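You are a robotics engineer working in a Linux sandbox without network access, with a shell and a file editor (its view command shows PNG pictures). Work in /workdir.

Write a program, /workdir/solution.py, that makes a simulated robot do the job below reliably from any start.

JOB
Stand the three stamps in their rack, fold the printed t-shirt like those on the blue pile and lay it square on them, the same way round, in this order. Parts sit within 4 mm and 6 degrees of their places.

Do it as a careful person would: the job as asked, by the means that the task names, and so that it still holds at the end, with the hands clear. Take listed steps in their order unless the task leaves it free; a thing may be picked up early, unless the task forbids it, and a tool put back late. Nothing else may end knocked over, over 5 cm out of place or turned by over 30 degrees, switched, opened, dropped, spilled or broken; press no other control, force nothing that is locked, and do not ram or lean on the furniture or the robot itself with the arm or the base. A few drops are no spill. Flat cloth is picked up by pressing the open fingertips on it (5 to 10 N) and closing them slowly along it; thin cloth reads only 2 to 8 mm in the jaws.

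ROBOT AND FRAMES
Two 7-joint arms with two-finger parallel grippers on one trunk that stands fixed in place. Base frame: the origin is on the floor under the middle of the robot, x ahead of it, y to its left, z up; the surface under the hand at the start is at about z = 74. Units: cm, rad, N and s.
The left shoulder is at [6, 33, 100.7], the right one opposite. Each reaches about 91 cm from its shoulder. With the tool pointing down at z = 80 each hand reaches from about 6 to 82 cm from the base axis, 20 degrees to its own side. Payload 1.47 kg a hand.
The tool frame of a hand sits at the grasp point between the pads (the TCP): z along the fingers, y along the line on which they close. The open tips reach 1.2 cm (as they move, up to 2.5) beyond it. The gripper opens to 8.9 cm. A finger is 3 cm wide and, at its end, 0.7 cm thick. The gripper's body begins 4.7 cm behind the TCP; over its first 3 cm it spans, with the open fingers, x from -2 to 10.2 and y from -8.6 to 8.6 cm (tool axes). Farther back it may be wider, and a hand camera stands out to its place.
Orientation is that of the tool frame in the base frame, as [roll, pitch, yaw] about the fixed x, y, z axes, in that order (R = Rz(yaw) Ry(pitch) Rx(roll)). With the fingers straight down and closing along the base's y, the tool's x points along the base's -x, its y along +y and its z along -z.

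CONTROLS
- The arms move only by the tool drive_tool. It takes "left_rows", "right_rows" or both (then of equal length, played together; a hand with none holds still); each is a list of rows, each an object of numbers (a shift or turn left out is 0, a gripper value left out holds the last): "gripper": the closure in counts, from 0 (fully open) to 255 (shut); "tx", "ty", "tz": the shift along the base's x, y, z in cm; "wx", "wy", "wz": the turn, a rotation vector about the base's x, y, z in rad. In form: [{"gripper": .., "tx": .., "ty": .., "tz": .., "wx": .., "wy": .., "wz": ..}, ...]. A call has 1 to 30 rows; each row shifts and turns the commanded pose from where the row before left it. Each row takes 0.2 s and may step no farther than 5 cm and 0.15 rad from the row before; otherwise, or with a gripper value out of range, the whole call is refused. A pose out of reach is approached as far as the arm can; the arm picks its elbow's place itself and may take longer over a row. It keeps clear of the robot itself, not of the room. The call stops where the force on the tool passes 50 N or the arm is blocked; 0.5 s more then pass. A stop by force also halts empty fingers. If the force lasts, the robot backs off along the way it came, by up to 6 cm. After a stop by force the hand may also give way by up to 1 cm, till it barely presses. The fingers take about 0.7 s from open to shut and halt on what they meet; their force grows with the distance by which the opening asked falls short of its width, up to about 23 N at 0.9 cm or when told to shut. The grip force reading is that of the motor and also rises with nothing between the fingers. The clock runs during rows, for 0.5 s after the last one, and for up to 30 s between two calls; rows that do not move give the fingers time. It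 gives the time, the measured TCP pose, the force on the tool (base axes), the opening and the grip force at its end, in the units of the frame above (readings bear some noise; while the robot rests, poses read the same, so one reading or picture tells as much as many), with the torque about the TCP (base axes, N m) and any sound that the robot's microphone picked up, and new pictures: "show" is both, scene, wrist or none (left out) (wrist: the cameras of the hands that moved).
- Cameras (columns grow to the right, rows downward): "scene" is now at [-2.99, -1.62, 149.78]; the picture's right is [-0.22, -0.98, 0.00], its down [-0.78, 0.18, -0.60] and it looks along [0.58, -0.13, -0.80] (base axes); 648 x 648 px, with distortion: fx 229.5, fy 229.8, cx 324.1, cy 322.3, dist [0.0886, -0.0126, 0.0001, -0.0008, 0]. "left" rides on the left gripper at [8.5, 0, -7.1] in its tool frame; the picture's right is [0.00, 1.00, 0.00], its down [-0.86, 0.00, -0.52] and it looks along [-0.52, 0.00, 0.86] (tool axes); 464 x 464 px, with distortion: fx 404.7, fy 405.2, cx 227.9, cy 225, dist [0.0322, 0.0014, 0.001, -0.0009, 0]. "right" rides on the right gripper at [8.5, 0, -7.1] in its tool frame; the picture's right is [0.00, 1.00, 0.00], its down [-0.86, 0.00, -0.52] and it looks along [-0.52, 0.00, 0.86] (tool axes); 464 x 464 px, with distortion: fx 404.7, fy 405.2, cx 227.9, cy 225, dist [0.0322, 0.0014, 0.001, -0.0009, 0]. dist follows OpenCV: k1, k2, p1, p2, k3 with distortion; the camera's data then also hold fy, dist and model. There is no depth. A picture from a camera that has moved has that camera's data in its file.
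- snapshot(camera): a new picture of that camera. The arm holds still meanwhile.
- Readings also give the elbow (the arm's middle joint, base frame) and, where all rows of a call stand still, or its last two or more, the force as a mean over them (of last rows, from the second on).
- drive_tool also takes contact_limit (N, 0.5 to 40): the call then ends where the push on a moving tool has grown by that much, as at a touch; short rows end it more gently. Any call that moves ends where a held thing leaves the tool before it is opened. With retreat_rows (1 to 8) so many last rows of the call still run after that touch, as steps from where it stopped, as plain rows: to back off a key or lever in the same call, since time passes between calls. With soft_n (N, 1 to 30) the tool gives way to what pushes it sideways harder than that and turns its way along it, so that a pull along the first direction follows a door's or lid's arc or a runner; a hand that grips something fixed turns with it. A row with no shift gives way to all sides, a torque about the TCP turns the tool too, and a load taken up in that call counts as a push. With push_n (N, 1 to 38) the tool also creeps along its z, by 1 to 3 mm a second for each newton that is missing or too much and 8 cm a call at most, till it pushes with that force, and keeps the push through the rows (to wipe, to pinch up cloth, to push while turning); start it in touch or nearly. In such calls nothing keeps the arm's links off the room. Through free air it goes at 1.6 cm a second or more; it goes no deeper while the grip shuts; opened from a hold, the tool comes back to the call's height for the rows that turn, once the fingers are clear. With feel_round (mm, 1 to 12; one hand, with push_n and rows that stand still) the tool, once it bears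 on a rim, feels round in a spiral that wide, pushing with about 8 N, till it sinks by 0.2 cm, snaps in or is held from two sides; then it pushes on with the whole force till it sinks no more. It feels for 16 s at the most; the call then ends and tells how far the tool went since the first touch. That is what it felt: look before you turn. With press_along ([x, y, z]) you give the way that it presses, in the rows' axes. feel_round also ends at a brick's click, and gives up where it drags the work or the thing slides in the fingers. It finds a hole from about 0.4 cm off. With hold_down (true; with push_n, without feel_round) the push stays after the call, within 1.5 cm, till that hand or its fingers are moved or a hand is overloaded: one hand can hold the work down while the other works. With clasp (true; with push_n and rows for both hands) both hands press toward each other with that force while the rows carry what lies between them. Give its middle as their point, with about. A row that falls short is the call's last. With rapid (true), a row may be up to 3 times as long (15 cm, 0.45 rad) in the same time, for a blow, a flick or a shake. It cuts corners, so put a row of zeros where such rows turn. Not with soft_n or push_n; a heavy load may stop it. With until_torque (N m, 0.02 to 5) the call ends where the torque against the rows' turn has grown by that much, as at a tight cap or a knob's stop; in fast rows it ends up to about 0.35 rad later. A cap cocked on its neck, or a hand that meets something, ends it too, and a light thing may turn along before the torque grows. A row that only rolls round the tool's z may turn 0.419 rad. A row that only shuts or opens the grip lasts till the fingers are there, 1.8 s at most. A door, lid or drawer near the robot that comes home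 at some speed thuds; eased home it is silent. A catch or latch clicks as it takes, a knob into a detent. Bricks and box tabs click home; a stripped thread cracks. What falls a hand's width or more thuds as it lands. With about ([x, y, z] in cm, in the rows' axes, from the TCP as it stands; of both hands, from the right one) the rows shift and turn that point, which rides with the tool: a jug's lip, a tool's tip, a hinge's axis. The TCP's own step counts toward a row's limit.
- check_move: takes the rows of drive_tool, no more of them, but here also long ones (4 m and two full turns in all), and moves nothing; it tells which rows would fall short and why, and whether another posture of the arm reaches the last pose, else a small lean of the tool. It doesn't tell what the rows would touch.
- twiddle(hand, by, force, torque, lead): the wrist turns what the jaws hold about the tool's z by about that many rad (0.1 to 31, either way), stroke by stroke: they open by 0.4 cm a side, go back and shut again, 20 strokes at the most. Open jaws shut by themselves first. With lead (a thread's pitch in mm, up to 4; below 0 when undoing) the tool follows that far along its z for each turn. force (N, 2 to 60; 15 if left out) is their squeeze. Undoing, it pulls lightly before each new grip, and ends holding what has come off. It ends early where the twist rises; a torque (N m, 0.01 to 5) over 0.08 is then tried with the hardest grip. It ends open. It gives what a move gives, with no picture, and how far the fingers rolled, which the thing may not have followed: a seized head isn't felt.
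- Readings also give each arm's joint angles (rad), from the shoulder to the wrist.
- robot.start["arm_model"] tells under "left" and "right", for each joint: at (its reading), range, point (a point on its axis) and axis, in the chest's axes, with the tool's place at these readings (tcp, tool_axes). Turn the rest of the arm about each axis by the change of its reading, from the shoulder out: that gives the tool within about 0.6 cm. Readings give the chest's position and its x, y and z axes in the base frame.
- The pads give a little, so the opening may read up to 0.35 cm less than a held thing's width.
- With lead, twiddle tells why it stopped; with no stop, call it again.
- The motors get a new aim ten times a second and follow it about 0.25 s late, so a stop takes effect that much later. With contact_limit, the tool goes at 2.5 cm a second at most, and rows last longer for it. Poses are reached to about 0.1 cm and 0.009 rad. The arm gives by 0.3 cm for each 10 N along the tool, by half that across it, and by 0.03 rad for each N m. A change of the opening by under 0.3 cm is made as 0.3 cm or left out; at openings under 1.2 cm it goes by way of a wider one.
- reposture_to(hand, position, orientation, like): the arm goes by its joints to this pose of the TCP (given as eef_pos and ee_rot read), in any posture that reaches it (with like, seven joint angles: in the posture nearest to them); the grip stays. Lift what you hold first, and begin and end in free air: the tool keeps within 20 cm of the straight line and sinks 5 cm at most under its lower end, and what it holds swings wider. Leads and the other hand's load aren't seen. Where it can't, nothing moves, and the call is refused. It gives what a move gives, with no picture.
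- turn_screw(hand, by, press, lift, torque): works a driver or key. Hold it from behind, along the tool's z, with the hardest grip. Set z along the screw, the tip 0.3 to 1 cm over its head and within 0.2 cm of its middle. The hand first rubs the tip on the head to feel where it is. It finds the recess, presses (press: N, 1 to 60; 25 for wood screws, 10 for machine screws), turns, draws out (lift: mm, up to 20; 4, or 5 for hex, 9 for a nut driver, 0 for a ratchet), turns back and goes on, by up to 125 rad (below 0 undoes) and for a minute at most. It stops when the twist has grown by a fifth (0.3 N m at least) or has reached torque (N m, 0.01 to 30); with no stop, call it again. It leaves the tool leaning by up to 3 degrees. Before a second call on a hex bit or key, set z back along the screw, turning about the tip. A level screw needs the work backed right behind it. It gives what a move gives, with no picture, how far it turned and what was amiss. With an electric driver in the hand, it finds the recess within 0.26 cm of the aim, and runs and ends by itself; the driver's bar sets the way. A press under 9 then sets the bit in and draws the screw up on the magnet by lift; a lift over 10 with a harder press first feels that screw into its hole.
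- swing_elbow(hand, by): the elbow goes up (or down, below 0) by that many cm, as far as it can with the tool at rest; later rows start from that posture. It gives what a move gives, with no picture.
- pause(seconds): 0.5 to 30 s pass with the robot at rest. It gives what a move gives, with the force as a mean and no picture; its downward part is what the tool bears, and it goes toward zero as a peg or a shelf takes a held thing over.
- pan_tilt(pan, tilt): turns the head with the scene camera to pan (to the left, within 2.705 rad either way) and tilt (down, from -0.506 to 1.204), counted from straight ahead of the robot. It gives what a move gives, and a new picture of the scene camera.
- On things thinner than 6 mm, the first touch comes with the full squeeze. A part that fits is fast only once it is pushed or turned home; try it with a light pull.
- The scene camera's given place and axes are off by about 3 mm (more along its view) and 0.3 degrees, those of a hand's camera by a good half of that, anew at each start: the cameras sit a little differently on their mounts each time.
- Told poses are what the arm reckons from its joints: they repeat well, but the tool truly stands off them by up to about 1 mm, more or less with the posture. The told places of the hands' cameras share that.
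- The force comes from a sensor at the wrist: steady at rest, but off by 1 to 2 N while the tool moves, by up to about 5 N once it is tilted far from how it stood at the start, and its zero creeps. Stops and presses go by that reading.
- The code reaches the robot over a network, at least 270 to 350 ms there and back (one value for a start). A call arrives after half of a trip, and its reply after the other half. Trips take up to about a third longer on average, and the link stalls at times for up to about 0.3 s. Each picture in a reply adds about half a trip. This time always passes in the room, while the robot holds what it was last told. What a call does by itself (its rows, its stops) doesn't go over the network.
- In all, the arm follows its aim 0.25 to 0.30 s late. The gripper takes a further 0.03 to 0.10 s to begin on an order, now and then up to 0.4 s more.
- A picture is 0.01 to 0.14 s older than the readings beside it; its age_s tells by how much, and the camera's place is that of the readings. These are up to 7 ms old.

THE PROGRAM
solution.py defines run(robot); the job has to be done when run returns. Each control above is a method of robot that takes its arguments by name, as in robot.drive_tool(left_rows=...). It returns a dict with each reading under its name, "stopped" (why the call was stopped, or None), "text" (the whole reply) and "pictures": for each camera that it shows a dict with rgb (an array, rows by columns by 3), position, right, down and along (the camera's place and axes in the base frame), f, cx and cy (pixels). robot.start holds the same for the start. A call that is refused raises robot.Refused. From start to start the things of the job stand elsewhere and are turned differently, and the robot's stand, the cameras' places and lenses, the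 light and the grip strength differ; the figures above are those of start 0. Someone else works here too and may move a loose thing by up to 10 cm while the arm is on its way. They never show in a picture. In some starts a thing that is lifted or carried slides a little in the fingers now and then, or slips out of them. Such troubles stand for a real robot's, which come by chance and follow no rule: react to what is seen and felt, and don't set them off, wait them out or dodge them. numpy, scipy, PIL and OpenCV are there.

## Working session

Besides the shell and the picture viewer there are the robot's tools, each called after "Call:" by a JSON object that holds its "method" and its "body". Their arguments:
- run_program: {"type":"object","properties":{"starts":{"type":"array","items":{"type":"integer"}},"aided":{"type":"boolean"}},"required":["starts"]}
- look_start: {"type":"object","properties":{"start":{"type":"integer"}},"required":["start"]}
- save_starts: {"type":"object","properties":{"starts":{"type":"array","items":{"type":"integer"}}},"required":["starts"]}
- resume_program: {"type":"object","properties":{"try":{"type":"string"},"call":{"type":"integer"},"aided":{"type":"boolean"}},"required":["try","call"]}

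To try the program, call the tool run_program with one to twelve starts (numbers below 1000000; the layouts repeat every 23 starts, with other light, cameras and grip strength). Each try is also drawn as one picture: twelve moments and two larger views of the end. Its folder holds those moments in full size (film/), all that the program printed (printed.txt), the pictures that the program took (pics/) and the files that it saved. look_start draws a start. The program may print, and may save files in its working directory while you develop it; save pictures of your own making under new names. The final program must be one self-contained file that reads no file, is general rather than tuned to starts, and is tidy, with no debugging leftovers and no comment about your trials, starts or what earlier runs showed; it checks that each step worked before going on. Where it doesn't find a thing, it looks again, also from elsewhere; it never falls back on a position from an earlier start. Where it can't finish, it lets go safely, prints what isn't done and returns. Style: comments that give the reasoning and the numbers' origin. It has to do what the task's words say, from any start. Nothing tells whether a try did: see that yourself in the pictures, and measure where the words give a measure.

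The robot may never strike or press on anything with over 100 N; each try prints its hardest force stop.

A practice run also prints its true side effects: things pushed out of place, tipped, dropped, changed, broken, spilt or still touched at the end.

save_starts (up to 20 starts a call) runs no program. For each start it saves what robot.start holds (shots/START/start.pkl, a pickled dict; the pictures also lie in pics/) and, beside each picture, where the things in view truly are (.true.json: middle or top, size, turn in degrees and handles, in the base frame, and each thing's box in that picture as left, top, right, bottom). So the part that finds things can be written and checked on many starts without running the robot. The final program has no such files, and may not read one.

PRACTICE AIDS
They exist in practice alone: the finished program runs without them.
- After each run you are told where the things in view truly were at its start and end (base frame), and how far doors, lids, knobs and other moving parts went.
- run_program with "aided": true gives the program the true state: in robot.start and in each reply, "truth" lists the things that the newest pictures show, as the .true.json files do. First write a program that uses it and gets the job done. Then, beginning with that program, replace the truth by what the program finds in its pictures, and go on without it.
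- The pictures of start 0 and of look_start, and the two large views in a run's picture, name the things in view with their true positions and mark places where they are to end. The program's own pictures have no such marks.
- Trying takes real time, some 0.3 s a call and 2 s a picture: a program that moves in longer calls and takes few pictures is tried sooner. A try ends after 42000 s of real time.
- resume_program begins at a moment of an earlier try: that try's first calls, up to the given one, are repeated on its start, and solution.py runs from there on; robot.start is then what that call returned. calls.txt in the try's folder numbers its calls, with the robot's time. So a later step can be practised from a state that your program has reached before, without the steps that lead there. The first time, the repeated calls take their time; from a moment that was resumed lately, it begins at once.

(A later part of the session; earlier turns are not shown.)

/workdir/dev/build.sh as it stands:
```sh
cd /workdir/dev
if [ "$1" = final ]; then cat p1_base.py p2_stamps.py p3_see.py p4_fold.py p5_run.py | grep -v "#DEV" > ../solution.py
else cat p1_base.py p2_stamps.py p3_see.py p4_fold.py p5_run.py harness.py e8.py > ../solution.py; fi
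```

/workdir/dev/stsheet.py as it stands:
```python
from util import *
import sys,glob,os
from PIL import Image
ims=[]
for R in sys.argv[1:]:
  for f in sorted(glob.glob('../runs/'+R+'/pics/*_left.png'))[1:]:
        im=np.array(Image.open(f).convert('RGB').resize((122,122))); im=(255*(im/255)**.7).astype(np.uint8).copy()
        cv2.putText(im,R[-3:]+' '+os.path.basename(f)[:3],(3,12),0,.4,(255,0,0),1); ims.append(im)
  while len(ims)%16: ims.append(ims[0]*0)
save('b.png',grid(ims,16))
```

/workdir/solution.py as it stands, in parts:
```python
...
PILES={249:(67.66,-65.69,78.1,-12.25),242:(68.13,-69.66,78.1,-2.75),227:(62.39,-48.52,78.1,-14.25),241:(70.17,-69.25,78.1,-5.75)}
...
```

View /workdir/dev/a.png

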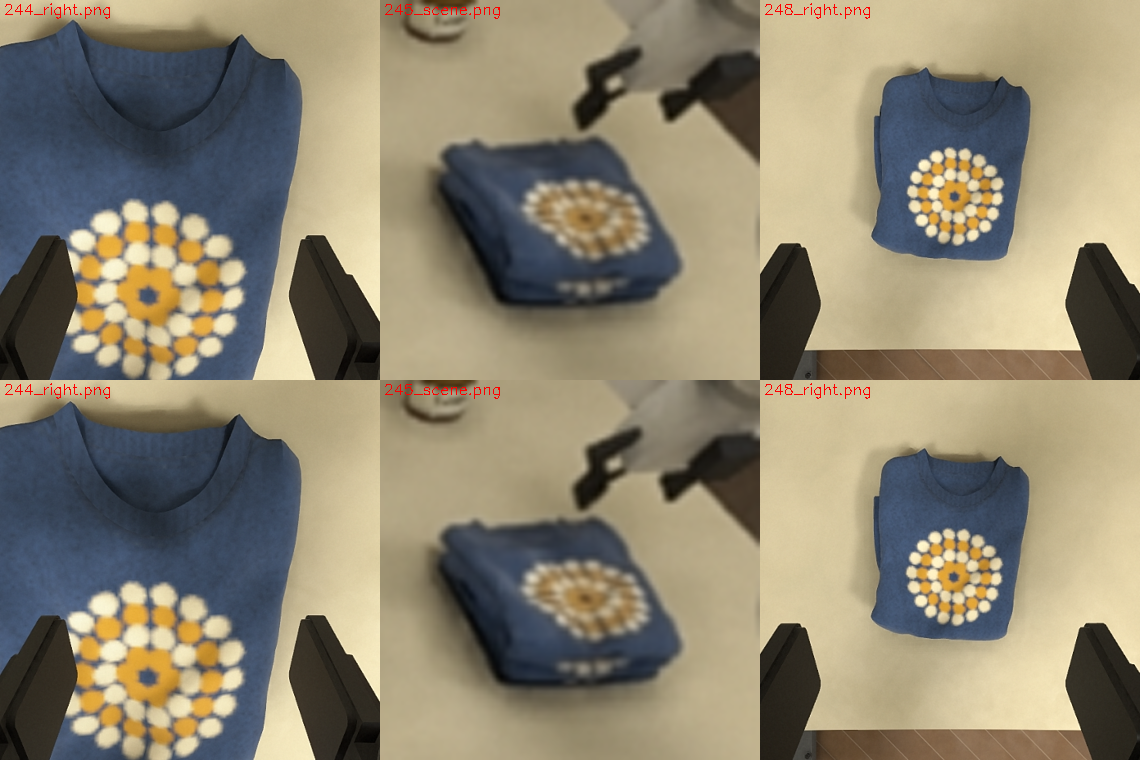

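```bash
cd /workdir/dev; sh build.sh final; cp ../solution.py solution_v107.py; diff solution_v099.py ../solution.py; awk 'length>100' ../solution.py | wc -l; grep -c "DEV\|PILES" ../solution.py
```

```text
1763a1764,1766
>         # Taut cloth can cling to the tips and rise with them, so they slacken it before they go.
>         lifted = raised(arms.pose("right"), 2.5, step=0.8)
>         arms.move("right", lifted, *[lifted._replace(opening=FULL_OPENING - 1)] * 3)
0
0
```

Call:
{"method": "run_program", "body": {"starts": [335,336,337,338,339,340,341,342,343,344,345,346]}}

```text
start 335: the program ran to its end; ended at 459 s after 163 calls; force stops 0; side effects: none; picture: runs/107_start335/film.png
truly, at the start (base frame, cm): stamp rack middle [67.7, 10.6, 75.0], turned -88.0 degrees; carved stamp middle [59.9, 20.1, 76.3], turned -46.0 degrees; carved stamp middle [45.5, -6.5, 76.3], turned 19.0 degrees; carved stamp middle [58.3, -0.7, 76.3], turned -76.0 degrees; printed t-shirt middle [60.1, -30.0, 74.2], its own corners (two of the hem, then the upper outer ends) [[37.0, -13.3, 74.2], [37.0, -46.6, 74.2], [71.6, -55.2, 74.3], [71.6, -4.8, 74.3]], the middle of its top edge [80.4, -30.0, 74.2], 100% lying open
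truly, at the end (base frame, cm): stamp rack middle [67.4, 10.9, 75.0], turned -89.0 degrees; carved stamp middle [73.6, 11.0, 77.3], turned -89.0 degrees; carved stamp middle [61.2, 10.7, 77.3], turned 92.0 degrees; carved stamp middle [67.5, 10.9, 77.3], turned -88.0 degrees; printed t-shirt middle [51.0, -71.7, 79.4], its own corners (two of the hem, then the upper outer ends) [[57.4, -66.3, 79.1], [58.0, -70.7, 79.6], [53.8, -65.4, 79.4], [56.3, -74.1, 79.5]], the middle of its top edge [61.3, -66.9, 78.3], 26% lying open
The three stamps stand in their rack.
The t-shirt lies on the pile, with its edges up to 0.2 cm and its size -0.2 cm beyond the pile's, and its print 0.7 cm off theirs.

start 336: the program ran to its end; ended at 669 s after 246 calls; force stops 0; side effects: none; picture: runs/107_start336/film.png
truly, at the start (base frame, cm): stamp rack middle [62.9, 20.0, 75.0], turned 112.0 degrees; carved stamp middle [47.5, 8.0, 76.3], turned -3.0 degrees; carved stamp middle [64.9, -4.1, 76.3], turned 113.0 degrees; carved stamp middle [54.3, -3.6, 76.3], turned 10.0 degrees; printed t-shirt middle [70.1, -30.0, 74.2], its own corners (two of the hem, then the upper outer ends) [[47.0, -13.3, 74.2], [47.0, -46.6, 74.2], [81.6, -55.2, 74.3], [81.6, -4.8, 74.3]], the middle of its top edge [90.4, -30.0, 74.2], 100% lying open
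truly, at the end (base frame, cm): stamp rack middle [62.5, 20.3, 75.0], turned 111.0 degrees; carved stamp middle [68.3, 22.5, 77.3], turned -70.0 degrees; carved stamp middle [56.7, 18.1, 77.3], turned -69.0 degrees; carved stamp middle [62.5, 20.3, 77.3], turned 112.0 degrees; printed t-shirt middle [58.3, -67.7, 79.3], its own corners (two of the hem, then the upper outer ends) [[66.5, -63.4, 79.0], [66.4, -71.2, 79.0], [64.1, -64.2, 78.9], [62.1, -72.3, 79.4]], the middle of its top edge [70.0, -66.6, 78.3], 28% lying open
The three stamps stand in their rack.
The t-shirt lies on the pile, with its edges up to 0.2 cm and its size 0.2 cm beyond the pile's, and its print 0.8 cm off theirs.

start 337: the program ran to its end; ended at 461 s after 170 calls; force stops 0; side effects: none; picture: runs/107_start337/film.png
truly, at the start (base frame, cm): stamp rack middle [61.3, 36.8, 75.0], turned -164.0 degrees; carved stamp middle [40.1, 34.1, 76.3], turned -171.0 degrees; carved stamp middle [52.4, 12.5, 76.3], turned -74.0 degrees; carved stamp middle [33.6, 12.1, 76.3], turned -55.0 degrees; printed t-shirt middle [55.1, -10.0, 74.2], its own corners (two of the hem, then the upper outer ends) [[32.0, 6.7, 74.2], [32.0, -26.6, 74.2], [66.6, -35.2, 74.3], [66.6, 15.2, 74.3]], the middle of its top edge [75.4, -10.0, 74.2], 100% lying open
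truly, at the end (base frame, cm): stamp rack middle [60.7, 36.9, 75.0], turned -163.0 degrees; carved stamp middle [59.0, 42.9, 77.3], turned -164.0 degrees; carved stamp middle [62.5, 31.0, 77.3], turned 17.0 degrees; carved stamp middle [60.8, 36.9, 77.3], turned 16.0 degrees; printed t-shirt middle [42.7, -50.0, 79.3], its own corners (two of the hem, then the upper outer ends) [[49.5, -46.1, 78.7], [51.4, -50.8, 79.0], [47.4, -43.8, 79.3], [46.9, -54.2, 79.4]], the middle of its top edge [53.7, -46.7, 78.3], 27% lying open; folded blue t-shirt middle [44.6, -49.4, 77.1], turned -74.0 degrees; folded blue t-shirt middle [45.9, -49.3, 75.0], turned -77.0 degrees
The three stamps stand in their rack.
The t-shirt lies on the pile, with its edges up to 0.8 cm and its size 0.5 cm beyond the pile's, and its print 1.6 cm off theirs.

start 338: the program ran to its end; ended at 471 s after 170 calls; force stops 0; side effects: none; picture: runs/107_start338/film.png
truly, at the start (base frame, cm): stamp rack middle [68.9, 18.3, 75.0], turned 54.0 degrees; carved stamp middle [49.3, 23.2, 76.3], turned 99.0 degrees; carved stamp middle [41.3, 29.0, 76.3], turned 113.0 degrees; carved stamp middle [42.4, 15.2, 76.3], turned -172.0 degrees; printed t-shirt middle [60.1, -20.0, 74.2], its own corners (two of the hem, then the upper outer ends) [[37.0, -3.3, 74.2], [37.0, -36.6, 74.2], [71.6, -45.2, 74.3], [71.6, 5.2, 74.3]], the middle of its top edge [80.4, -20.0, 74.2], 100% lying open
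truly, at the end (base frame, cm): stamp rack middle [68.4, 18.2, 75.0], turned 53.0 degrees; carved stamp middle [68.5, 18.2, 77.3], turned 53.0 degrees; carved stamp middle [73.5, 14.5, 77.3], turned 54.0 degrees; carved stamp middle [63.5, 21.9, 77.3], turned -127.0 degrees; printed t-shirt middle [48.2, -61.5, 79.4], its own corners (two of the hem, then the upper outer ends) [[53.3, -55.2, 79.6], [55.9, -61.6, 79.2], [54.6, -59.7, 79.4], [53.9, -64.8, 79.7]], the middle of its top edge [59.4, -58.4, 78.3], 28% lying open; folded blue t-shirt middle [50.1, -60.8, 77.1], turned -74.0 degrees
The three stamps stand in their rack.
The t-shirt lies on the pile, with its edges up to 0.7 cm and its size 0.2 cm beyond the pile's, and its print 1.3 cm off theirs.

start 339: the program ran to its end; ended at 479 s after 173 calls; force stops 0; side effects: none; picture: runs/107_start339/film.png
truly, at the start (base frame, cm): stamp rack middle [64.4, 28.6, 75.0], turned -5.0 degrees; carved stamp middle [55.9, 32.5, 76.3], turned -2.0 degrees; carved stamp middle [42.4, 20.5, 76.3], turned 58.0 degrees; carved stamp middle [54.0, 17.4, 76.3], turned 122.0 degrees; printed t-shirt middle [65.1, -10.0, 74.2], its own corners (two of the hem, then the upper outer ends) [[42.0, 6.7, 74.2], [42.0, -26.6, 74.2], [76.6, -35.2, 74.3], [76.6, 15.2, 74.3]], the middle of its top edge [85.4, -10.0, 74.2], 100% lying open
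truly, at the end (base frame, cm): stamp rack middle [64.1, 28.8, 75.0], turned -6.0 degrees; carved stamp middle [64.8, 35.0, 77.3], turned -6.0 degrees; carved stamp middle [64.1, 28.9, 77.3], turned -6.0 degrees; carved stamp middle [63.5, 22.6, 77.3], turned 175.0 degrees; printed t-shirt middle [54.9, -46.7, 79.4], its own corners (two of the hem, then the upper outer ends) [[59.6, -43.6, 79.7], [63.6, -46.3, 79.4], [60.2, -42.0, 79.6], [58.6, -50.8, 79.5]], the middle of its top edge [65.7, -43.7, 78.6], 26% lying open; folded blue t-shirt middle [56.6, -46.6, 77.1], turned -79.0 degrees
The three stamps stand in their rack.
The t-shirt lies on the pile, with its edges up to 0.4 cm and its size -0.2 cm beyond the pile's, and its print 1.2 cm off theirs.

start 340: the program ran to its end; ended at 470 s after 169 calls; force stops 0; side effects: none; picture: runs/107_start340/film.png
truly, at the start (base frame, cm): stamp rack middle [69.3, 17.2, 75.0], turned -102.0 degrees; carved stamp middle [47.3, 26.8, 76.3], turned 33.0 degrees; carved stamp middle [50.7, -2.2, 76.3], turned -55.0 degrees; carved stamp middle [41.4, 2.5, 76.3], turned -160.0 degrees; printed t-shirt middle [60.1, -25.0, 74.2], its own corners (two of the hem, then the upper outer ends) [[37.0, -8.3, 74.2], [37.0, -41.6, 74.2], [71.6, -50.2, 74.3], [71.6, 0.2, 74.3]], the middle of its top edge [80.4, -25.0, 74.2], 100% lying open
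truly, at the end (base frame, cm): stamp rack middle [68.7, 17.8, 75.0], turned -102.0 degrees; carved stamp middle [62.7, 19.1, 77.3], turned 78.0 degrees; carved stamp middle [74.8, 16.5, 77.3], turned -103.0 degrees; carved stamp middle [68.8, 17.7, 77.3], turned -102.0 degrees; printed t-shirt middle [56.9, -65.2, 79.3], its own corners (two of the hem, then the upper outer ends) [[66.7, -64.1, 79.1], [64.7, -69.8, 79.0], [62.5, -65.4, 78.7], [58.9, -70.1, 79.5]], the middle of its top edge [68.3, -67.8, 78.3], 28% lying open
The three stamps stand in their rack.
The t-shirt lies on the pile, with its edges up to 0.7 cm and its size 0.0 cm beyond the pile's, and its print 0.3 cm off theirs.

start 341: the program ran to its end; ended at 509 s after 189 calls; force stops 0; side effects: none; picture: runs/107_start341/film.png
truly, at the start (base frame, cm): stamp rack middle [60.5, 28.7, 75.0], turned 131.0 degrees; carved stamp middle [49.3, 2.3, 76.3], turned 140.0 degrees; carved stamp middle [71.6, 10.0, 76.3], turned -158.0 degrees; carved stamp middle [67.9, -2.6, 76.3], turned 103.0 degrees; printed t-shirt middle [70.1, -25.0, 74.2], its own corners (two of the hem, then the upper outer ends) [[47.0, -8.3, 74.2], [47.0, -41.6, 74.2], [81.6, -50.2, 74.3], [81.6, 0.2, 74.3]], the middle of its top edge [90.4, -25.0, 74.2], 100% lying open
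truly, at the end (base frame, cm): stamp rack middle [60.1, 28.7, 75.0], turned 131.0 degrees; carved stamp middle [60.1, 28.7, 77.3], turned 131.0 degrees; carved stamp middle [55.5, 24.6, 77.3], turned 132.0 degrees; carved stamp middle [64.8, 32.7, 77.3], turned 131.0 degrees; printed t-shirt middle [66.6, -65.2, 79.4], its own corners (two of the hem, then the upper outer ends) [[71.8, -64.6, 79.0], [74.9, -69.2, 79.1], [73.1, -62.9, 79.7], [68.9, -71.7, 79.5]], the middle of its top edge [77.8, -67.5, 78.3], 27% lying open
The three stamps stand in their rack.
The t-shirt lies on the pile, with its edges up to 0.3 cm and its size 0.3 cm beyond the pile's, and its print 0.9 cm off theirs.

start 342: the program ran to its end; ended at 505 s after 180 calls; force stops 0; side effects: none; picture: runs/107_start342/film.png
truly, at the start (base frame, cm): stamp rack middle [65.5, 32.0, 75.0], turned 27.0 degrees; carved stamp middle [38.5, 33.8, 76.3], turned 22.0 degrees; carved stamp middle [53.2, 17.2, 76.3], turned -131.0 degrees; carved stamp middle [42.7, 10.9, 76.3], turned -99.0 degrees; printed t-shirt middle [60.1, -10.0, 74.2], its own corners (two of the hem, then the upper outer ends) [[37.0, 6.7, 74.2], [37.0, -26.6, 74.2], [71.6, -35.2, 74.3], [71.6, 15.2, 74.3]], the middle of its top edge [80.4, -10.0, 74.2], 100% lying open
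truly, at the end (base frame, cm): stamp rack middle [64.9, 32.3, 75.0], turned 27.0 degrees; carved stamp middle [62.2, 37.7, 77.3], turned 26.0 degrees; carved stamp middle [65.0, 32.2, 77.3], turned -154.0 degrees; carved stamp middle [67.7, 26.7, 77.3], turned -153.0 degrees; printed t-shirt middle [60.9, -48.0, 79.3], its own corners (two of the hem, then the upper outer ends) [[68.0, -48.1, 78.7], [67.6, -51.3, 79.0], [67.2, -47.0, 79.2], [63.9, -53.8, 79.5]], the middle of its top edge [72.3, -50.5, 78.3], 27% lying open
The three stamps stand in their rack.
The t-shirt lies on the pile, with its edges up to 0.4 cm and its size 0.3 cm beyond the pile's, and its print 0.8 cm off theirs.

start 343: the program ran to its end; ended at 458 s after 170 calls; force stops 0; side effects: none; picture: runs/107_start343/film.png
truly, at the start (base frame, cm): stamp rack middle [59.5, 24.6, 75.0], turned -109.0 degrees; carved stamp middle [37.7, 18.2, 76.3], turned 138.0 degrees; carved stamp middle [66.5, 11.3, 76.3], turned -49.0 degrees; carved stamp middle [39.8, 5.5, 76.3], turned 179.0 degrees; printed t-shirt middle [60.1, -20.0, 74.2], its own corners (two of the hem, then the upper outer ends) [[37.0, -3.3, 74.2], [37.0, -36.6, 74.2], [71.6, -45.2, 74.3], [71.6, 5.2, 74.3]], the middle of its top edge [80.4, -20.0, 74.2], 100% lying open
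truly, at the end (base frame, cm): stamp rack middle [59.3, 24.2, 75.0], turned -108.0 degrees; carved stamp middle [59.4, 24.2, 77.3], turned 71.0 degrees; carved stamp middle [65.3, 22.3, 77.3], turned -108.0 degrees; carved stamp middle [53.5, 26.2, 77.3], turned -109.0 degrees; printed t-shirt middle [49.4, -56.4, 79.4], its own corners (two of the hem, then the upper outer ends) [[57.5, -52.4, 79.0], [57.1, -57.5, 79.5], [54.0, -51.3, 79.2], [53.7, -59.6, 79.5]], the middle of its top edge [60.6, -54.5, 78.3], 26% lying open; folded blue t-shirt middle [51.4, -56.4, 77.1], turned -84.0 degrees; folded blue t-shirt middle [52.8, -56.7, 75.0], turned -87.0 degrees
The three stamps stand in their rack.
The t-shirt lies on the pile, with its edges up to 1.0 cm and its size 0.2 cm beyond the pile's, and its print 1.5 cm off theirs.

start 344: the program ran to its end; ended at 461 s after 163 calls; force stops 0; side effects: none; picture: runs/107_start344/film.png
truly, at the start (base frame, cm): stamp rack middle [62.8, 26.8, 75.0], turned -74.0 degrees; carved stamp middle [60.0, 6.9, 76.3], turned 127.0 degrees; carved stamp middle [51.1, 5.1, 76.3], turned -57.0 degrees; carved stamp middle [41.7, 3.8, 76.3], turned 88.0 degrees; printed t-shirt middle [60.1, -20.0, 74.2], its own corners (two of the hem, then the upper outer ends) [[37.0, -3.3, 74.2], [37.0, -36.6, 74.2], [71.6, -45.2, 74.3], [71.6, 5.2, 74.3]], the middle of its top edge [80.4, -20.0, 74.2], 100% lying open
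truly, at the end (base frame, cm): stamp rack middle [62.4, 27.0, 75.0], turned -75.0 degrees; carved stamp middle [68.4, 28.6, 77.3], turned 105.0 degrees; carved stamp middle [56.4, 25.3, 77.3], turned -74.0 degrees; carved stamp middle [62.4, 27.0, 77.3], turned 106.0 degrees; printed t-shirt middle [59.8, -58.6, 79.5], its own corners (two of the hem, then the upper outer ends) [[65.4, -56.8, 80.2], [67.2, -59.5, 79.7], [65.6, -55.2, 79.7], [64.2, -64.3, 79.7]], the middle of its top edge [71.3, -58.4, 79.1], 27% lying open
The three stamps stand in their rack.
The t-shirt lies on the pile, with its edges up to 0.0 cm and its size -0.2 cm beyond the pile's, and its print 0.6 cm off theirs.

start 345: the program ran to its end; ended at 471 s after 177 calls; force stops 0; side effects: none; picture: runs/107_start345/film.png
truly, at the start (base frame, cm): stamp rack middle [57.5, 13.5, 75.0], turned 180.0 degrees; carved stamp middle [41.9, 6.9, 76.3], turned 143.0 degrees; carved stamp middle [48.8, 26.9, 76.3], turned -168.0 degrees; carved stamp middle [47.8, 16.4, 76.3], turned 112.0 degrees; printed t-shirt middle [60.1, -20.0, 74.2], its own corners (two of the hem, then the upper outer ends) [[37.0, -3.3, 74.2], [37.0, -36.6, 74.2], [71.6, -45.2, 74.3], [71.6, 5.2, 74.3]], the middle of its top edge [80.4, -20.0, 74.2], 100% lying open
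truly, at the end (base frame, cm): stamp rack middle [56.9, 13.8, 75.0], turned -180.0 degrees; carved stamp middle [57.0, 7.6, 77.3], turned -179.0 degrees; carved stamp middle [56.9, 20.0, 77.3], turned 180.0 degrees; carved stamp middle [57.0, 13.8, 77.3], turned 180.0 degrees; printed t-shirt middle [52.8, -59.6, 79.2], its own corners (two of the hem, then the upper outer ends) [[60.1, -57.9, 79.6], [59.7, -64.7, 79.0], [59.3, -58.8, 78.8], [58.2, -63.4, 79.4]], the middle of its top edge [65.1, -59.2, 78.9], 30% lying open; folded blue t-shirt middle [54.7, -59.0, 77.1], turned -92.0 degrees
The three stamps stand in their rack.
The t-shirt lies on the pile, with its edges up to 1.0 cm and its size 1.2 cm beyond the pile's, and its print 1.1 cm off theirs.

start 346: the program ran to its end; ended at 461 s after 168 calls; force stops 0; side effects: none; picture: runs/107_start346/film.png
truly, at the start (base frame, cm): stamp rack middle [43.0, 39.3, 75.0], turned 146.0 degrees; carved stamp middle [45.3, 7.9, 76.3], turned -146.0 degrees; carved stamp middle [48.5, 17.3, 76.3], turned -104.0 degrees; carved stamp middle [62.3, 16.2, 76.3], turned -65.0 degrees; printed t-shirt middle [55.1, -15.0, 74.2], its own corners (two of the hem, then the upper outer ends) [[32.0, 1.7, 74.2], [32.0, -31.6, 74.2], [66.6, -40.2, 74.3], [66.6, 10.2, 74.3]], the middle of its top edge [75.4, -15.0, 74.2], 100% lying open
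truly, at the end (base frame, cm): stamp rack middle [42.7, 39.3, 75.0], turned 145.0 degrees; carved stamp middle [39.2, 34.2, 77.3], turned -34.0 degrees; carved stamp middle [46.3, 44.3, 77.3], turned -35.0 degrees; carved stamp middle [42.8, 39.3, 77.3], turned -35.0 degrees; printed t-shirt middle [50.6, -53.0, 79.3], its own corners (two of the hem, then the upper outer ends) [[56.3, -50.2, 79.3], [58.6, -56.0, 79.0], [56.7, -48.5, 80.3], [54.4, -58.5, 79.5]], the middle of its top edge [62.0, -53.4, 78.3], 28% lying open; folded blue t-shirt middle [52.0, -52.9, 77.1], turned -94.0 degrees; folded blue t-shirt middle [53.0, -54.1, 75.0], turned -96.0 degrees
The three stamps stand in their rack.
The t-shirt lies on the pile, with its edges up to 0.2 cm and its size 0.0 cm beyond the pile's, and its print 1.0 cm off theirs.
```

```bash
cd /workdir/dev; cat > ev.sh <<'E'
cd /workdir/dev; python rid.py $1 | cut -c1-120; cd ..; L=""; for d in runs/$1_*; do n=$(ls $d/pics/*_left.png | wc -l); echo -n "${d#runs/$1_start}:$n "; [ $n -gt 23 ] && L="$L ${d#runs/}"; done; cd dev; python stsheet.py $L
E
sh ev.sh 107
```

```text
335  | w12.1 ahead 0.2 0.2 print [-0.8 -0.2] back -0.5  | w12.2 ahead 0.2 0.2 print [-0.7 -0.3] back -0.5
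336  | w11.8 ahead -0.1 -0.1 print [-0.5 -0.1] back 0.5  | w12.7 ahead -0.1 -0.0 print [-0.6 -0.5] back 0.3
337  | w11.8 ahead 0.8 0.8 print [-1.3  0.2] back -0.5  | w12.6 ahead 0.8 0.8 print [-1.6 -0.3] back -0.7
338  | w11.8 ahead 0.5 0.5 print [-0.8 -0.5] back -0.3  | w12.3 ahead 0.6 0.6 print [-0.9 -0.7] back -0.4
339  | w12.1 ahead 0.4 0.4 print [-1.2  0.2] back -0.4  | w12.4 ahead 0.4 0.4 print [-1.2  0.3] back -0.5
340  | w11.6 ahead -0.6 -0.6 print [-0.   0.2] back 0.6  | w12.6 ahead -0.7 -0.7 print [-0.1 -0.3] back 0.5
341  | w12.0 ahead 0.4 0.4 print [-0.6 -0.2] back 0.2  | w12.6 ahead 0.3 0.4 print [-0.8 -0.5] back 0.1
342  | w11.7 ahead 0.4 0.4 print [-0.7  0.1] back 0.0  | w12.5 ahead 0.5 0.5 print [-0.9 -0.2] back -0.1
343  | w12.0 ahead 0.8 0.9 print [-1.2 -0.2] back -0.5  | w12.5 ahead 0.9 1.0 print [-1.4 -0.3] back -0.6
344  | w12.2 ahead 0.1 0.1 print [-0.5 -0.2] back -0.4  | w12.3 ahead 0.1 0.1 print [-0.6 -0.3] back -0.5
345  | w11.7 ahead 0.9 0.9 print [-1.  -0.4] back 0.0  | w12.3 ahead 0.9 1.0 print [-1.1 -0.4] back -0.0
346  | w11.7 ahead 0.1 0.1 print [-0.9 -0.1] back -0.1  | w12.5 ahead 0.1 0.2 print [-0.9 -0.5] back -0.2
335:23 336:37 337:23 338:23 339:23 340:23 341:23 342:23 343:23 344:23 345:23 346:23 
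```

View /workdir/dev/a.png

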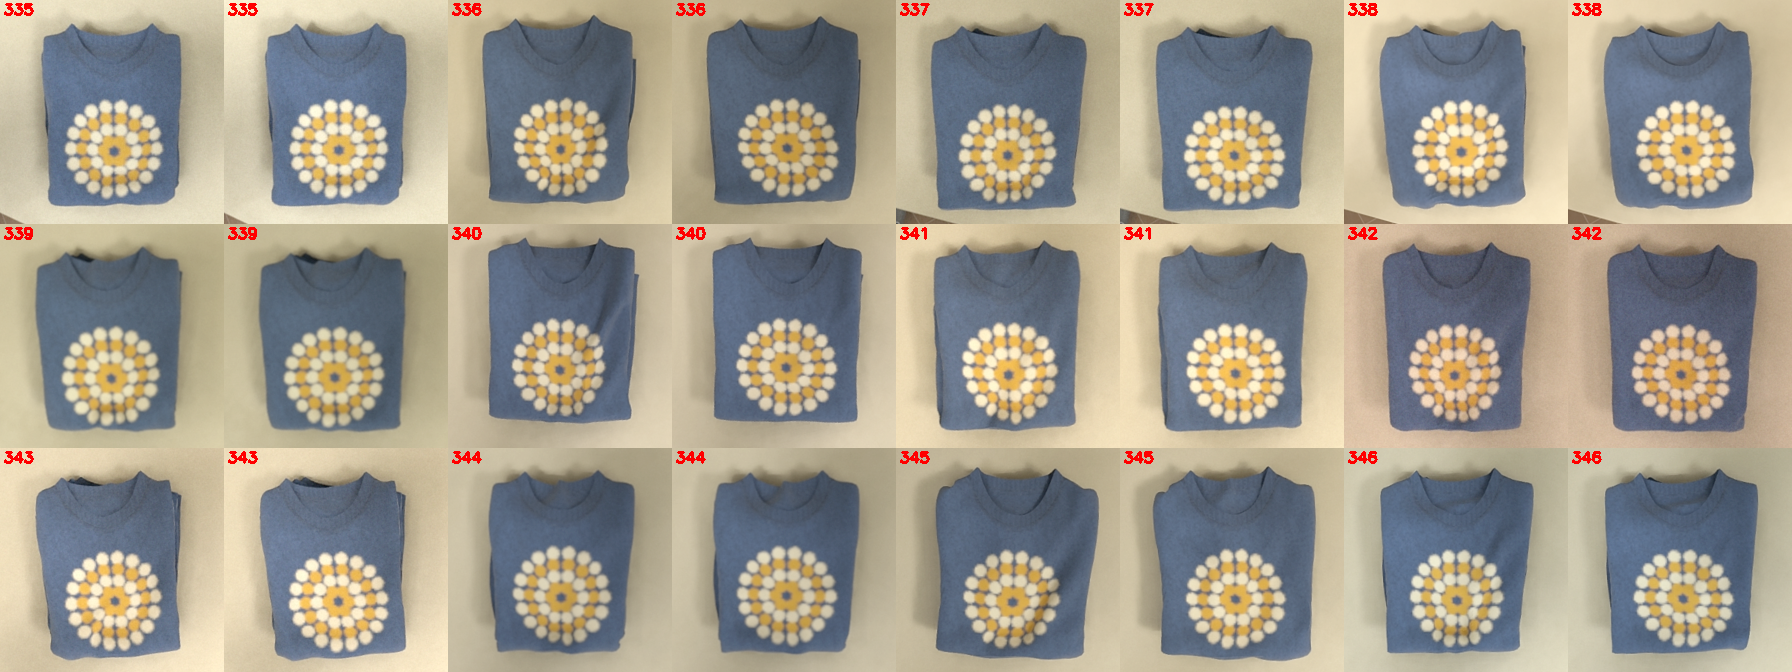

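View /workdir/dev/b.png

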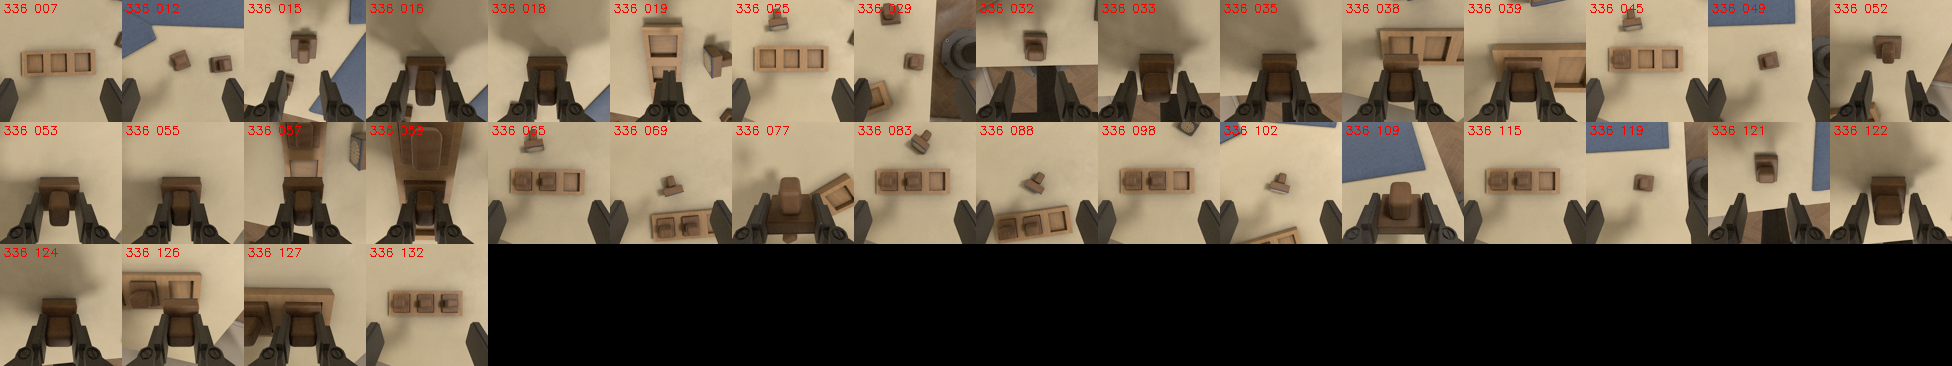

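Call:
{"method": "run_program", "body": {"starts": [347,348,349,350,351,352,353,354,355,356,357,380]}}

```text
start 347: the program ran to its end; ended at 524 s after 192 calls; force stops 0; side effects: none; picture: runs/108_start347/film.png
truly, at the start (base frame, cm): stamp rack middle [73.5, 23.8, 75.0], turned -161.0 degrees; carved stamp middle [58.0, 36.3, 76.3], turned -142.0 degrees; carved stamp middle [43.6, 17.3, 76.3], turned -40.0 degrees; carved stamp middle [63.2, 20.9, 76.3], turned 4.0 degrees; printed t-shirt middle [65.1, -15.0, 74.2], its own corners (two of the hem, then the upper outer ends) [[42.0, 1.7, 74.2], [42.0, -31.6, 74.2], [76.6, -40.2, 74.3], [76.6, 10.2, 74.3]], the middle of its top edge [85.4, -15.0, 74.2], 100% lying open
truly, at the end (base frame, cm): stamp rack middle [73.0, 24.0, 75.0], turned -160.0 degrees; carved stamp middle [71.0, 29.8, 77.3], turned -161.0 degrees; carved stamp middle [75.3, 18.1, 77.3], turned 21.0 degrees; carved stamp middle [73.2, 23.9, 77.3], turned 20.0 degrees; printed t-shirt middle [54.1, -48.3, 79.4], its own corners (two of the hem, then the upper outer ends) [[60.1, -45.0, 79.1], [61.3, -51.8, 79.1], [60.7, -43.8, 79.8], [57.6, -53.6, 79.5]], the middle of its top edge [65.9, -48.8, 78.3], 27% lying open; folded blue t-shirt middle [56.2, -48.6, 77.1], turned -95.0 degrees
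The three stamps stand in their rack.
The t-shirt lies on the pile, with its edges up to 0.9 cm and its size 0.5 cm beyond the pile's, and its print 1.3 cm off theirs.

start 348: the program ran to its end; ended at 541 s after 192 calls; force stops 0; side effects: none; picture: runs/108_start348/film.png
truly, at the start (base frame, cm): stamp rack middle [66.5, 21.9, 75.0], turned -172.0 degrees; carved stamp middle [53.7, 10.3, 76.3], turned 59.0 degrees; carved stamp middle [51.5, 27.2, 76.3], turned 165.0 degrees; carved stamp middle [43.0, 14.1, 76.3], turned -87.0 degrees; printed t-shirt middle [65.1, -15.0, 74.2], its own corners (two of the hem, then the upper outer ends) [[42.0, 1.7, 74.2], [42.0, -31.6, 74.2], [76.6, -40.2, 74.3], [76.6, 10.2, 74.3]], the middle of its top edge [85.4, -15.0, 74.2], 100% lying open
truly, at the end (base frame, cm): stamp rack middle [66.1, 22.1, 75.0], turned -172.0 degrees; carved stamp middle [65.4, 28.2, 77.3], turned 7.0 degrees; carved stamp middle [67.0, 16.0, 77.3], turned -172.0 degrees; carved stamp middle [66.2, 22.2, 77.3], turned 8.0 degrees; printed t-shirt middle [63.3, -53.9, 79.3], its own corners (two of the hem, then the upper outer ends) [[70.6, -52.3, 79.3], [72.6, -56.6, 78.9], [69.3, -51.9, 78.7], [65.8, -59.2, 79.5]], the middle of its top edge [74.5, -55.2, 78.3], 27% lying open
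The three stamps stand in their rack.
The t-shirt lies on the pile, with its edges up to 0.8 cm and its size 0.4 cm beyond the pile's, and its print 0.2 cm off theirs.

start 349: the program ran to its end; ended at 499 s after 180 calls; force stops 0; side effects: none; picture: runs/108_start349/film.png
truly, at the start (base frame, cm): stamp rack middle [65.5, 29.1, 75.0], turned -174.0 degrees; carved stamp middle [44.8, 11.5, 76.3], turned 112.0 degrees; carved stamp middle [55.7, -0.6, 76.3], turned -89.0 degrees; carved stamp middle [48.2, 4.2, 76.3], turned -172.0 degrees; printed t-shirt middle [65.1, -25.0, 74.2], its own corners (two of the hem, then the upper outer ends) [[42.0, -8.3, 74.2], [42.0, -41.6, 74.2], [76.6, -50.2, 74.3], [76.6, 0.2, 74.3]], the middle of its top edge [85.4, -25.0, 74.2], 100% lying open
truly, at the end (base frame, cm): stamp rack middle [65.0, 29.4, 75.0], turned -173.0 degrees; carved stamp middle [65.1, 29.3, 77.3], turned -174.0 degrees; carved stamp middle [65.8, 23.2, 77.3], turned 7.0 degrees; carved stamp middle [64.4, 35.5, 77.3], turned -174.0 degrees; printed t-shirt middle [57.9, -66.8, 79.3], its own corners (two of the hem, then the upper outer ends) [[62.9, -64.8, 79.0], [65.9, -69.3, 79.3], [62.3, -63.3, 79.3], [62.8, -71.3, 79.7]], the middle of its top edge [69.4, -65.8, 78.3], 28% lying open
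The three stamps stand in their rack.
The t-shirt lies on the pile, with its edges up to 1.2 cm and its size 0.9 cm beyond the pile's, and its print 0.7 cm off theirs.

start 350: the program ran to its end; ended at 642 s after 232 calls; force stops 0; side effects: none; picture: runs/108_start350/film.png
truly, at the start (base frame, cm): stamp rack middle [73.0, 28.8, 75.0], turned 97.0 degrees; carved stamp middle [49.8, 31.0, 76.3], turned -42.0 degrees; carved stamp middle [47.8, 14.5, 76.3], turned -64.0 degrees; carved stamp middle [58.1, 35.7, 76.3], turned -4.0 degrees; printed t-shirt middle [65.1, -10.0, 74.2], its own corners (two of the hem, then the upper outer ends) [[42.0, 6.7, 74.2], [42.0, -26.6, 74.2], [76.6, -35.2, 74.3], [76.6, 15.2, 74.3]], the middle of its top edge [85.4, -10.0, 74.2], 100% lying open
truly, at the end (base frame, cm): stamp rack middle [72.4, 28.9, 75.0], turned 97.0 degrees; carved stamp middle [78.6, 29.6, 77.3], turned -84.0 degrees; carved stamp middle [72.5, 28.8, 77.3], turned -83.0 degrees; carved stamp middle [66.3, 28.2, 77.3], turned -83.0 degrees; printed t-shirt middle [54.6, -44.0, 79.3], its own corners (two of the hem, then the upper outer ends) [[63.3, -42.2, 79.2], [61.4, -48.8, 79.0], [62.2, -44.9, 79.3], [59.0, -46.4, 79.6]], the middle of its top edge [66.0, -44.0, 78.3], 30% lying open; folded blue t-shirt middle [56.0, -43.9, 77.1], turned -99.0 degrees
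The three stamps stand in their rack.
The t-shirt lies on the pile, with its edges up to 1.2 cm and its size 2.3 cm beyond the pile's, and its print 1.2 cm off theirs.

start 351: the program ran to its end; ended at 597 s after 216 calls; force stops 0; side effects: none; picture: runs/108_start351/film.png
truly, at the start (base frame, cm): stamp rack middle [71.0, 27.4, 75.0], turned -111.0 degrees; carved stamp middle [70.2, 15.3, 76.3], turned 98.0 degrees; carved stamp middle [57.0, 2.0, 76.3], turned -91.0 degrees; carved stamp middle [51.9, 19.0, 76.3], turned -20.0 degrees; printed t-shirt middle [65.1, -20.0, 74.2], its own corners (two of the hem, then the upper outer ends) [[42.0, -3.3, 74.2], [42.0, -36.6, 74.2], [76.6, -45.2, 74.3], [76.6, 5.2, 74.3]], the middle of its top edge [85.4, -20.0, 74.2], 100% lying open
truly, at the end (base frame, cm): stamp rack middle [70.4, 27.0, 75.0], turned -110.0 degrees; carved stamp middle [70.5, 27.1, 77.3], turned 70.0 degrees; carved stamp middle [76.4, 25.0, 77.3], turned -109.0 degrees; carved stamp middle [64.7, 29.2, 77.3], turned 70.0 degrees; printed t-shirt middle [59.1, -58.4, 79.3], its own corners (two of the hem, then the upper outer ends) [[66.8, -56.0, 79.2], [66.7, -63.3, 79.2], [66.0, -57.9, 78.7], [64.4, -63.1, 79.6]], the middle of its top edge [70.5, -59.8, 78.3], 29% lying open
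The three stamps stand in their rack.
The t-shirt lies on the pile, with its edges up to 0.8 cm and its size 0.8 cm beyond the pile's, and its print 0.8 cm off theirs.

start 352: the program ran to its end; ended at 491 s after 175 calls; force stops 0; side effects: none; picture: runs/108_start352/film.png
truly, at the start (base frame, cm): stamp rack middle [54.9, 11.7, 75.0], turned -85.0 degrees; carved stamp middle [38.0, 11.6, 76.3], turned -103.0 degrees; carved stamp middle [40.2, -4.3, 76.3], turned 2.0 degrees; carved stamp middle [51.1, -10.3, 76.3], turned -4.0 degrees; printed t-shirt middle [60.1, -30.0, 74.2], its own corners (two of the hem, then the upper outer ends) [[37.0, -13.3, 74.2], [37.0, -46.6, 74.2], [71.6, -55.2, 74.3], [71.6, -4.8, 74.3]], the middle of its top edge [80.4, -30.0, 74.2], 100% lying open
truly, at the end (base frame, cm): stamp rack middle [54.6, 12.0, 75.0], turned -85.0 degrees; carved stamp middle [60.9, 12.4, 77.3], turned -86.0 degrees; carved stamp middle [54.7, 12.0, 77.3], turned 95.0 degrees; carved stamp middle [48.5, 11.4, 77.3], turned 95.0 degrees; printed t-shirt middle [52.8, -66.2, 79.4], its own corners (two of the hem, then the upper outer ends) [[58.0, -64.3, 79.2], [61.0, -71.4, 79.1], [57.8, -64.5, 79.3], [55.6, -72.2, 79.5]], the middle of its top edge [63.7, -69.0, 78.3], 26% lying open
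The three stamps stand in their rack.
The t-shirt lies on the pile, with its edges up to -0.2 cm and its size -0.6 cm beyond the pile's, and its print 1.0 cm off theirs.

start 353: the program ran to its end; ended at 463 s after 169 calls; force stops 0; side effects: none; picture: runs/108_start353/film.png
truly, at the start (base frame, cm): stamp rack middle [45.6, 27.4, 75.0], turned -86.0 degrees; carved stamp middle [43.1, 6.3, 76.3], turned 58.0 degrees; carved stamp middle [40.4, 15.7, 76.3], turned -69.0 degrees; carved stamp middle [60.0, 15.8, 76.3], turned 151.0 degrees; printed t-shirt middle [55.1, -20.0, 74.2], its own corners (two of the hem, then the upper outer ends) [[32.0, -3.3, 74.2], [32.0, -36.6, 74.2], [66.6, -45.2, 74.3], [66.6, 5.2, 74.3]], the middle of its top edge [75.4, -20.0, 74.2], 100% lying open
truly, at the end (base frame, cm): stamp rack middle [45.4, 27.6, 75.0], turned -85.0 degrees; carved stamp middle [45.5, 27.6, 77.3], turned 95.0 degrees; carved stamp middle [39.3, 27.0, 77.3], turned -86.0 degrees; carved stamp middle [51.6, 28.0, 77.3], turned 94.0 degrees; printed t-shirt middle [44.9, -54.9, 79.3], its own corners (two of the hem, then the upper outer ends) [[52.2, -51.5, 79.7], [53.4, -57.5, 79.1], [50.9, -55.5, 78.9], [48.3, -60.5, 79.5]], the middle of its top edge [56.3, -55.7, 78.3], 27% lying open; folded blue t-shirt middle [46.9, -54.8, 77.1], turned -91.0 degrees; folded blue t-shirt middle [47.9, -55.7, 75.0], turned -93.0 degrees
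The three stamps stand in their rack.
The t-shirt lies on the pile, with its edges up to 0.8 cm and its size 0.2 cm beyond the pile's, and its print 1.5 cm off theirs.

start 354: the program ran to its end; ended at 503 s after 180 calls; force stops 0; side effects: none; picture: runs/108_start354/film.png
truly, at the start (base frame, cm): stamp rack middle [62.5, 24.0, 75.0], turned 95.0 degrees; carved stamp middle [47.7, 0.7, 76.3], turned -170.0 degrees; carved stamp middle [70.3, 9.9, 76.3], turned -106.0 degrees; carved stamp middle [46.3, 25.6, 76.3], turned -16.0 degrees; printed t-shirt middle [65.1, -20.0, 74.2], its own corners (two of the hem, then the upper outer ends) [[42.0, -3.3, 74.2], [42.0, -36.6, 74.2], [76.6, -45.2, 74.3], [76.6, 5.2, 74.3]], the middle of its top edge [85.4, -20.0, 74.2], 100% lying open
truly, at the end (base frame, cm): stamp rack middle [62.2, 24.8, 75.0], turned 94.0 degrees; carved stamp middle [56.0, 24.3, 77.3], turned -85.0 degrees; carved stamp middle [68.4, 25.2, 77.3], turned -87.0 degrees; carved stamp middle [62.2, 24.8, 77.3], turned -86.0 degrees; printed t-shirt middle [52.6, -57.1, 79.4], its own corners (two of the hem, then the upper outer ends) [[60.4, -51.9, 79.6], [62.3, -59.3, 79.0], [56.9, -52.4, 79.2], [56.7, -61.4, 79.6]], the middle of its top edge [63.6, -54.4, 78.3], 27% lying open; folded blue t-shirt middle [54.4, -56.4, 77.1], turned -77.0 degrees
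The three stamps stand in their rack.
The t-shirt lies on the pile, with its edges up to 0.7 cm and its size -0.0 cm beyond the pile's, and its print 1.6 cm off theirs.

start 355: the program ran to its end; ended at 460 s after 169 calls; force stops 0; side effects: none; picture: runs/108_start355/film.png
truly, at the start (base frame, cm): stamp rack middle [59.4, 32.5, 75.0], turned 93.0 degrees; carved stamp middle [55.1, 8.2, 76.3], turned -180.0 degrees; carved stamp middle [63.7, 22.2, 76.3], turned -40.0 degrees; carved stamp middle [44.8, 16.0, 76.3], turned -17.0 degrees; printed t-shirt middle [60.1, -15.0, 74.2], its own corners (two of the hem, then the upper outer ends) [[37.0, 1.7, 74.2], [37.0, -31.6, 74.2], [71.6, -40.2, 74.3], [71.6, 10.2, 74.3]], the middle of its top edge [80.4, -15.0, 74.2], 100% lying open
truly, at the end (base frame, cm): stamp rack middle [59.2, 32.8, 75.0], turned 92.0 degrees; carved stamp middle [53.1, 32.5, 77.3], turned -87.0 degrees; carved stamp middle [65.5, 33.0, 77.3], turned -88.0 degrees; carved stamp middle [59.3, 32.8, 77.3], turned 93.0 degrees; printed t-shirt middle [49.1, -52.8, 79.3], its own corners (two of the hem, then the upper outer ends) [[57.0, -48.3, 79.0], [56.9, -56.3, 78.9], [55.2, -50.0, 78.9], [53.6, -57.3, 79.5]], the middle of its top edge [60.9, -51.2, 78.3], 29% lying open; folded blue t-shirt middle [50.3, -52.8, 77.1], turned -85.0 degrees; folded blue t-shirt middle [51.6, -53.3, 75.0], turned -88.0 degrees
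The three stamps stand in their rack.
The t-shirt lies on the pile, with its edges up to 0.4 cm and its size 0.7 cm beyond the pile's, and its print 0.6 cm off theirs.

start 356: the program ran to its end; ended at 697 s after 247 calls; force stops 0; side effects: none; picture: runs/108_start356/film.png
truly, at the start (base frame, cm): stamp rack middle [74.0, 19.0, 75.0], turned 53.0 degrees; carved stamp middle [49.0, -3.5, 76.3], turned -133.0 degrees; carved stamp middle [57.9, 0.8, 76.3], turned 102.0 degrees; carved stamp middle [68.4, -9.0, 76.3], turned 162.0 degrees; printed t-shirt middle [70.1, -30.0, 74.2], its own corners (two of the hem, then the upper outer ends) [[47.0, -13.3, 74.2], [47.0, -46.6, 74.2], [81.6, -55.2, 74.3], [81.6, -4.8, 74.3]], the middle of its top edge [90.4, -30.0, 74.2], 100% lying open
truly, at the end (base frame, cm): stamp rack middle [73.4, 18.8, 75.0], turned 52.0 degrees; carved stamp middle [73.4, 18.7, 77.3], turned -128.0 degrees; carved stamp middle [78.4, 15.0, 77.3], turned 53.0 degrees; carved stamp middle [68.5, 22.6, 77.3], turned -128.0 degrees; printed t-shirt middle [69.6, -69.6, 79.2], its own corners (two of the hem, then the upper outer ends) [[79.1, -67.3, 79.0], [77.9, -73.3, 79.1], [74.7, -68.7, 78.6], [72.8, -75.4, 79.5]], the middle of its top edge [80.6, -71.4, 78.3], 27% lying open
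The three stamps stand in their rack.
The t-shirt lies on the pile, with its edges up to 0.8 cm and its size 0.1 cm beyond the pile's, and its print 0.5 cm off theirs.

start 357: the program ran to its end; ended at 545 s after 199 calls; force stops 0; side effects: none; picture: runs/108_start357/film.png
truly, at the start (base frame, cm): stamp rack middle [60.7, 19.5, 75.0], turned -86.0 degrees; carved stamp middle [54.4, -5.2, 76.3], turned 171.0 degrees; carved stamp middle [57.5, 3.8, 76.3], turned -52.0 degrees; carved stamp middle [65.1, 4.8, 76.3], turned 38.0 degrees; printed t-shirt middle [70.1, -30.0, 74.2], its own corners (two of the hem, then the upper outer ends) [[47.0, -13.3, 74.2], [47.0, -46.6, 74.2], [81.6, -55.2, 74.3], [81.6, -4.8, 74.3]], the middle of its top edge [90.4, -30.0, 74.2], 100% lying open
truly, at the end (base frame, cm): stamp rack middle [60.3, 19.6, 75.0], turned -86.0 degrees; carved stamp middle [54.2, 19.0, 77.3], turned -85.0 degrees; carved stamp middle [66.5, 20.0, 77.3], turned -86.0 degrees; carved stamp middle [60.4, 19.5, 77.3], turned 95.0 degrees; printed t-shirt middle [67.3, -68.9, 79.3], its own corners (two of the hem, then the upper outer ends) [[76.5, -68.3, 79.2], [76.1, -70.9, 79.2], [72.3, -65.0, 79.0], [71.3, -74.0, 79.5]], the middle of its top edge [77.9, -68.2, 78.4], 25% lying open
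The three stamps stand in their rack.
The t-shirt lies on the pile, with its edges up to 0.6 cm and its size -0.2 cm beyond the pile's, and its print 1.0 cm off theirs.

start 380: the program ran to its end; ended at 651 s after 244 calls; force stops 0; side effects: none; picture: runs/108_start380/film.png
truly, at the start (base frame, cm): stamp rack middle [60.7, 19.5, 75.0], turned -86.0 degrees; carved stamp middle [54.4, -5.2, 76.3], turned 171.0 degrees; carved stamp middle [57.5, 3.8, 76.3], turned -52.0 degrees; carved stamp middle [65.1, 4.8, 76.3], turned 38.0 degrees; printed t-shirt middle [70.1, -30.0, 74.2], its own corners (two of the hem, then the upper outer ends) [[47.0, -13.3, 74.2], [47.0, -46.6, 74.2], [81.6, -55.2, 74.3], [81.6, -4.8, 74.3]], the middle of its top edge [90.4, -30.0, 74.2], 100% lying open
truly, at the end (base frame, cm): stamp rack middle [60.4, 19.9, 75.0], turned -86.0 degrees; carved stamp middle [54.3, 19.4, 77.3], turned -85.0 degrees; carved stamp middle [66.7, 20.3, 77.3], turned -86.0 degrees; carved stamp middle [60.5, 19.8, 77.3], turned 94.0 degrees; printed t-shirt middle [67.8, -69.5, 79.4], its own corners (two of the hem, then the upper outer ends) [[73.7, -68.0, 79.2], [74.7, -74.5, 79.1], [74.0, -68.2, 79.2], [72.9, -74.3, 79.8]], the middle of its top edge [79.5, -69.9, 78.2], 29% lying open
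The three stamps stand in their rack.
The t-shirt lies on the pile, with its edges up to 0.9 cm and its size 0.6 cm beyond the pile's, and its print 0.4 cm off theirs.
```

```bash
sh /workdir/dev/ev.sh 108
```

```text
347  | w11.9 ahead 0.8 0.8 print [-1.2  0.2] back -0.6  | w12.6 ahead 1.0 1.0 print [-1.4 -0.3] back -0.6
348  | w11.8 ahead -0.7 -0.7 print [-0.2 -0.1] back 0.5  | w12.2 ahead -0.7 -0.7 print [-0.2 -0.1] back 0.6
349  | w11.6 ahead -0.1 0.0 print [-0.4 -0.2] back 0.2  | w12.2 ahead -0.1 0.1 print [-0.5 -0.3] back 0.2
350  | w11.8 ahead 0.6 0.6 print [-1.1  0.6] back 0.3  | w12.9 ahead 0.6 0.6 print [-1.3  0.1] back 0.2
351  | w11.0 ahead 0.2 0.2 print [-0.6 -0.2] back 0.3  | w12.2 ahead 0.0 0.0 print [-0.5 -0.7] back 0.3
352  | w12.0 ahead -0.3 -0.3 print [-0.8 -0.6] back -0.3  | w12.2 ahead -0.4 -0.3 print [-0.8 -0.5] back -0.4
353  | w11.8 ahead 0.7 0.8 print [-1.4 -0.3] back -0.6  | w12.4 ahead 0.7 0.9 print [-1.4 -0.4] back -0.8
354  | w11.6 ahead 0.5 0.5 print [-1.3 -0.3] back -0.5  | w12.6 ahead 0.7 0.7 print [-1.4 -0.8] back -0.7
355  | w11.8 ahead 0.3 0.3 print [-0.7  0.3] back 0.3  | w12.6 ahead 0.4 0.4 print [-0.6  0.1] back 0.4
356  | w11.4 ahead -0.7 -0.6 print [-0.2 -0.2] back 0.5  | w12.2 ahead -0.6 -0.3 print [-0.3 -0.5] back 0.4
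357  | w11.9 ahead -0.2 -0.0 print [-1.   0.3] back 0.0  | w12.4 ahead -0.2 -0.0 print [-1.   0.1] back 0.0
380  | w11.5 ahead -0.6 -0.5 print [0.1 0.3] back 0.6  | w12.3 ahead -0.6 -0.5 print [0.3 0.3] back 0.7
347:29 348:29 349:23 350:38 351:26 352:27 353:23 354:23 355:23 356:46 357:26 380:39 
```

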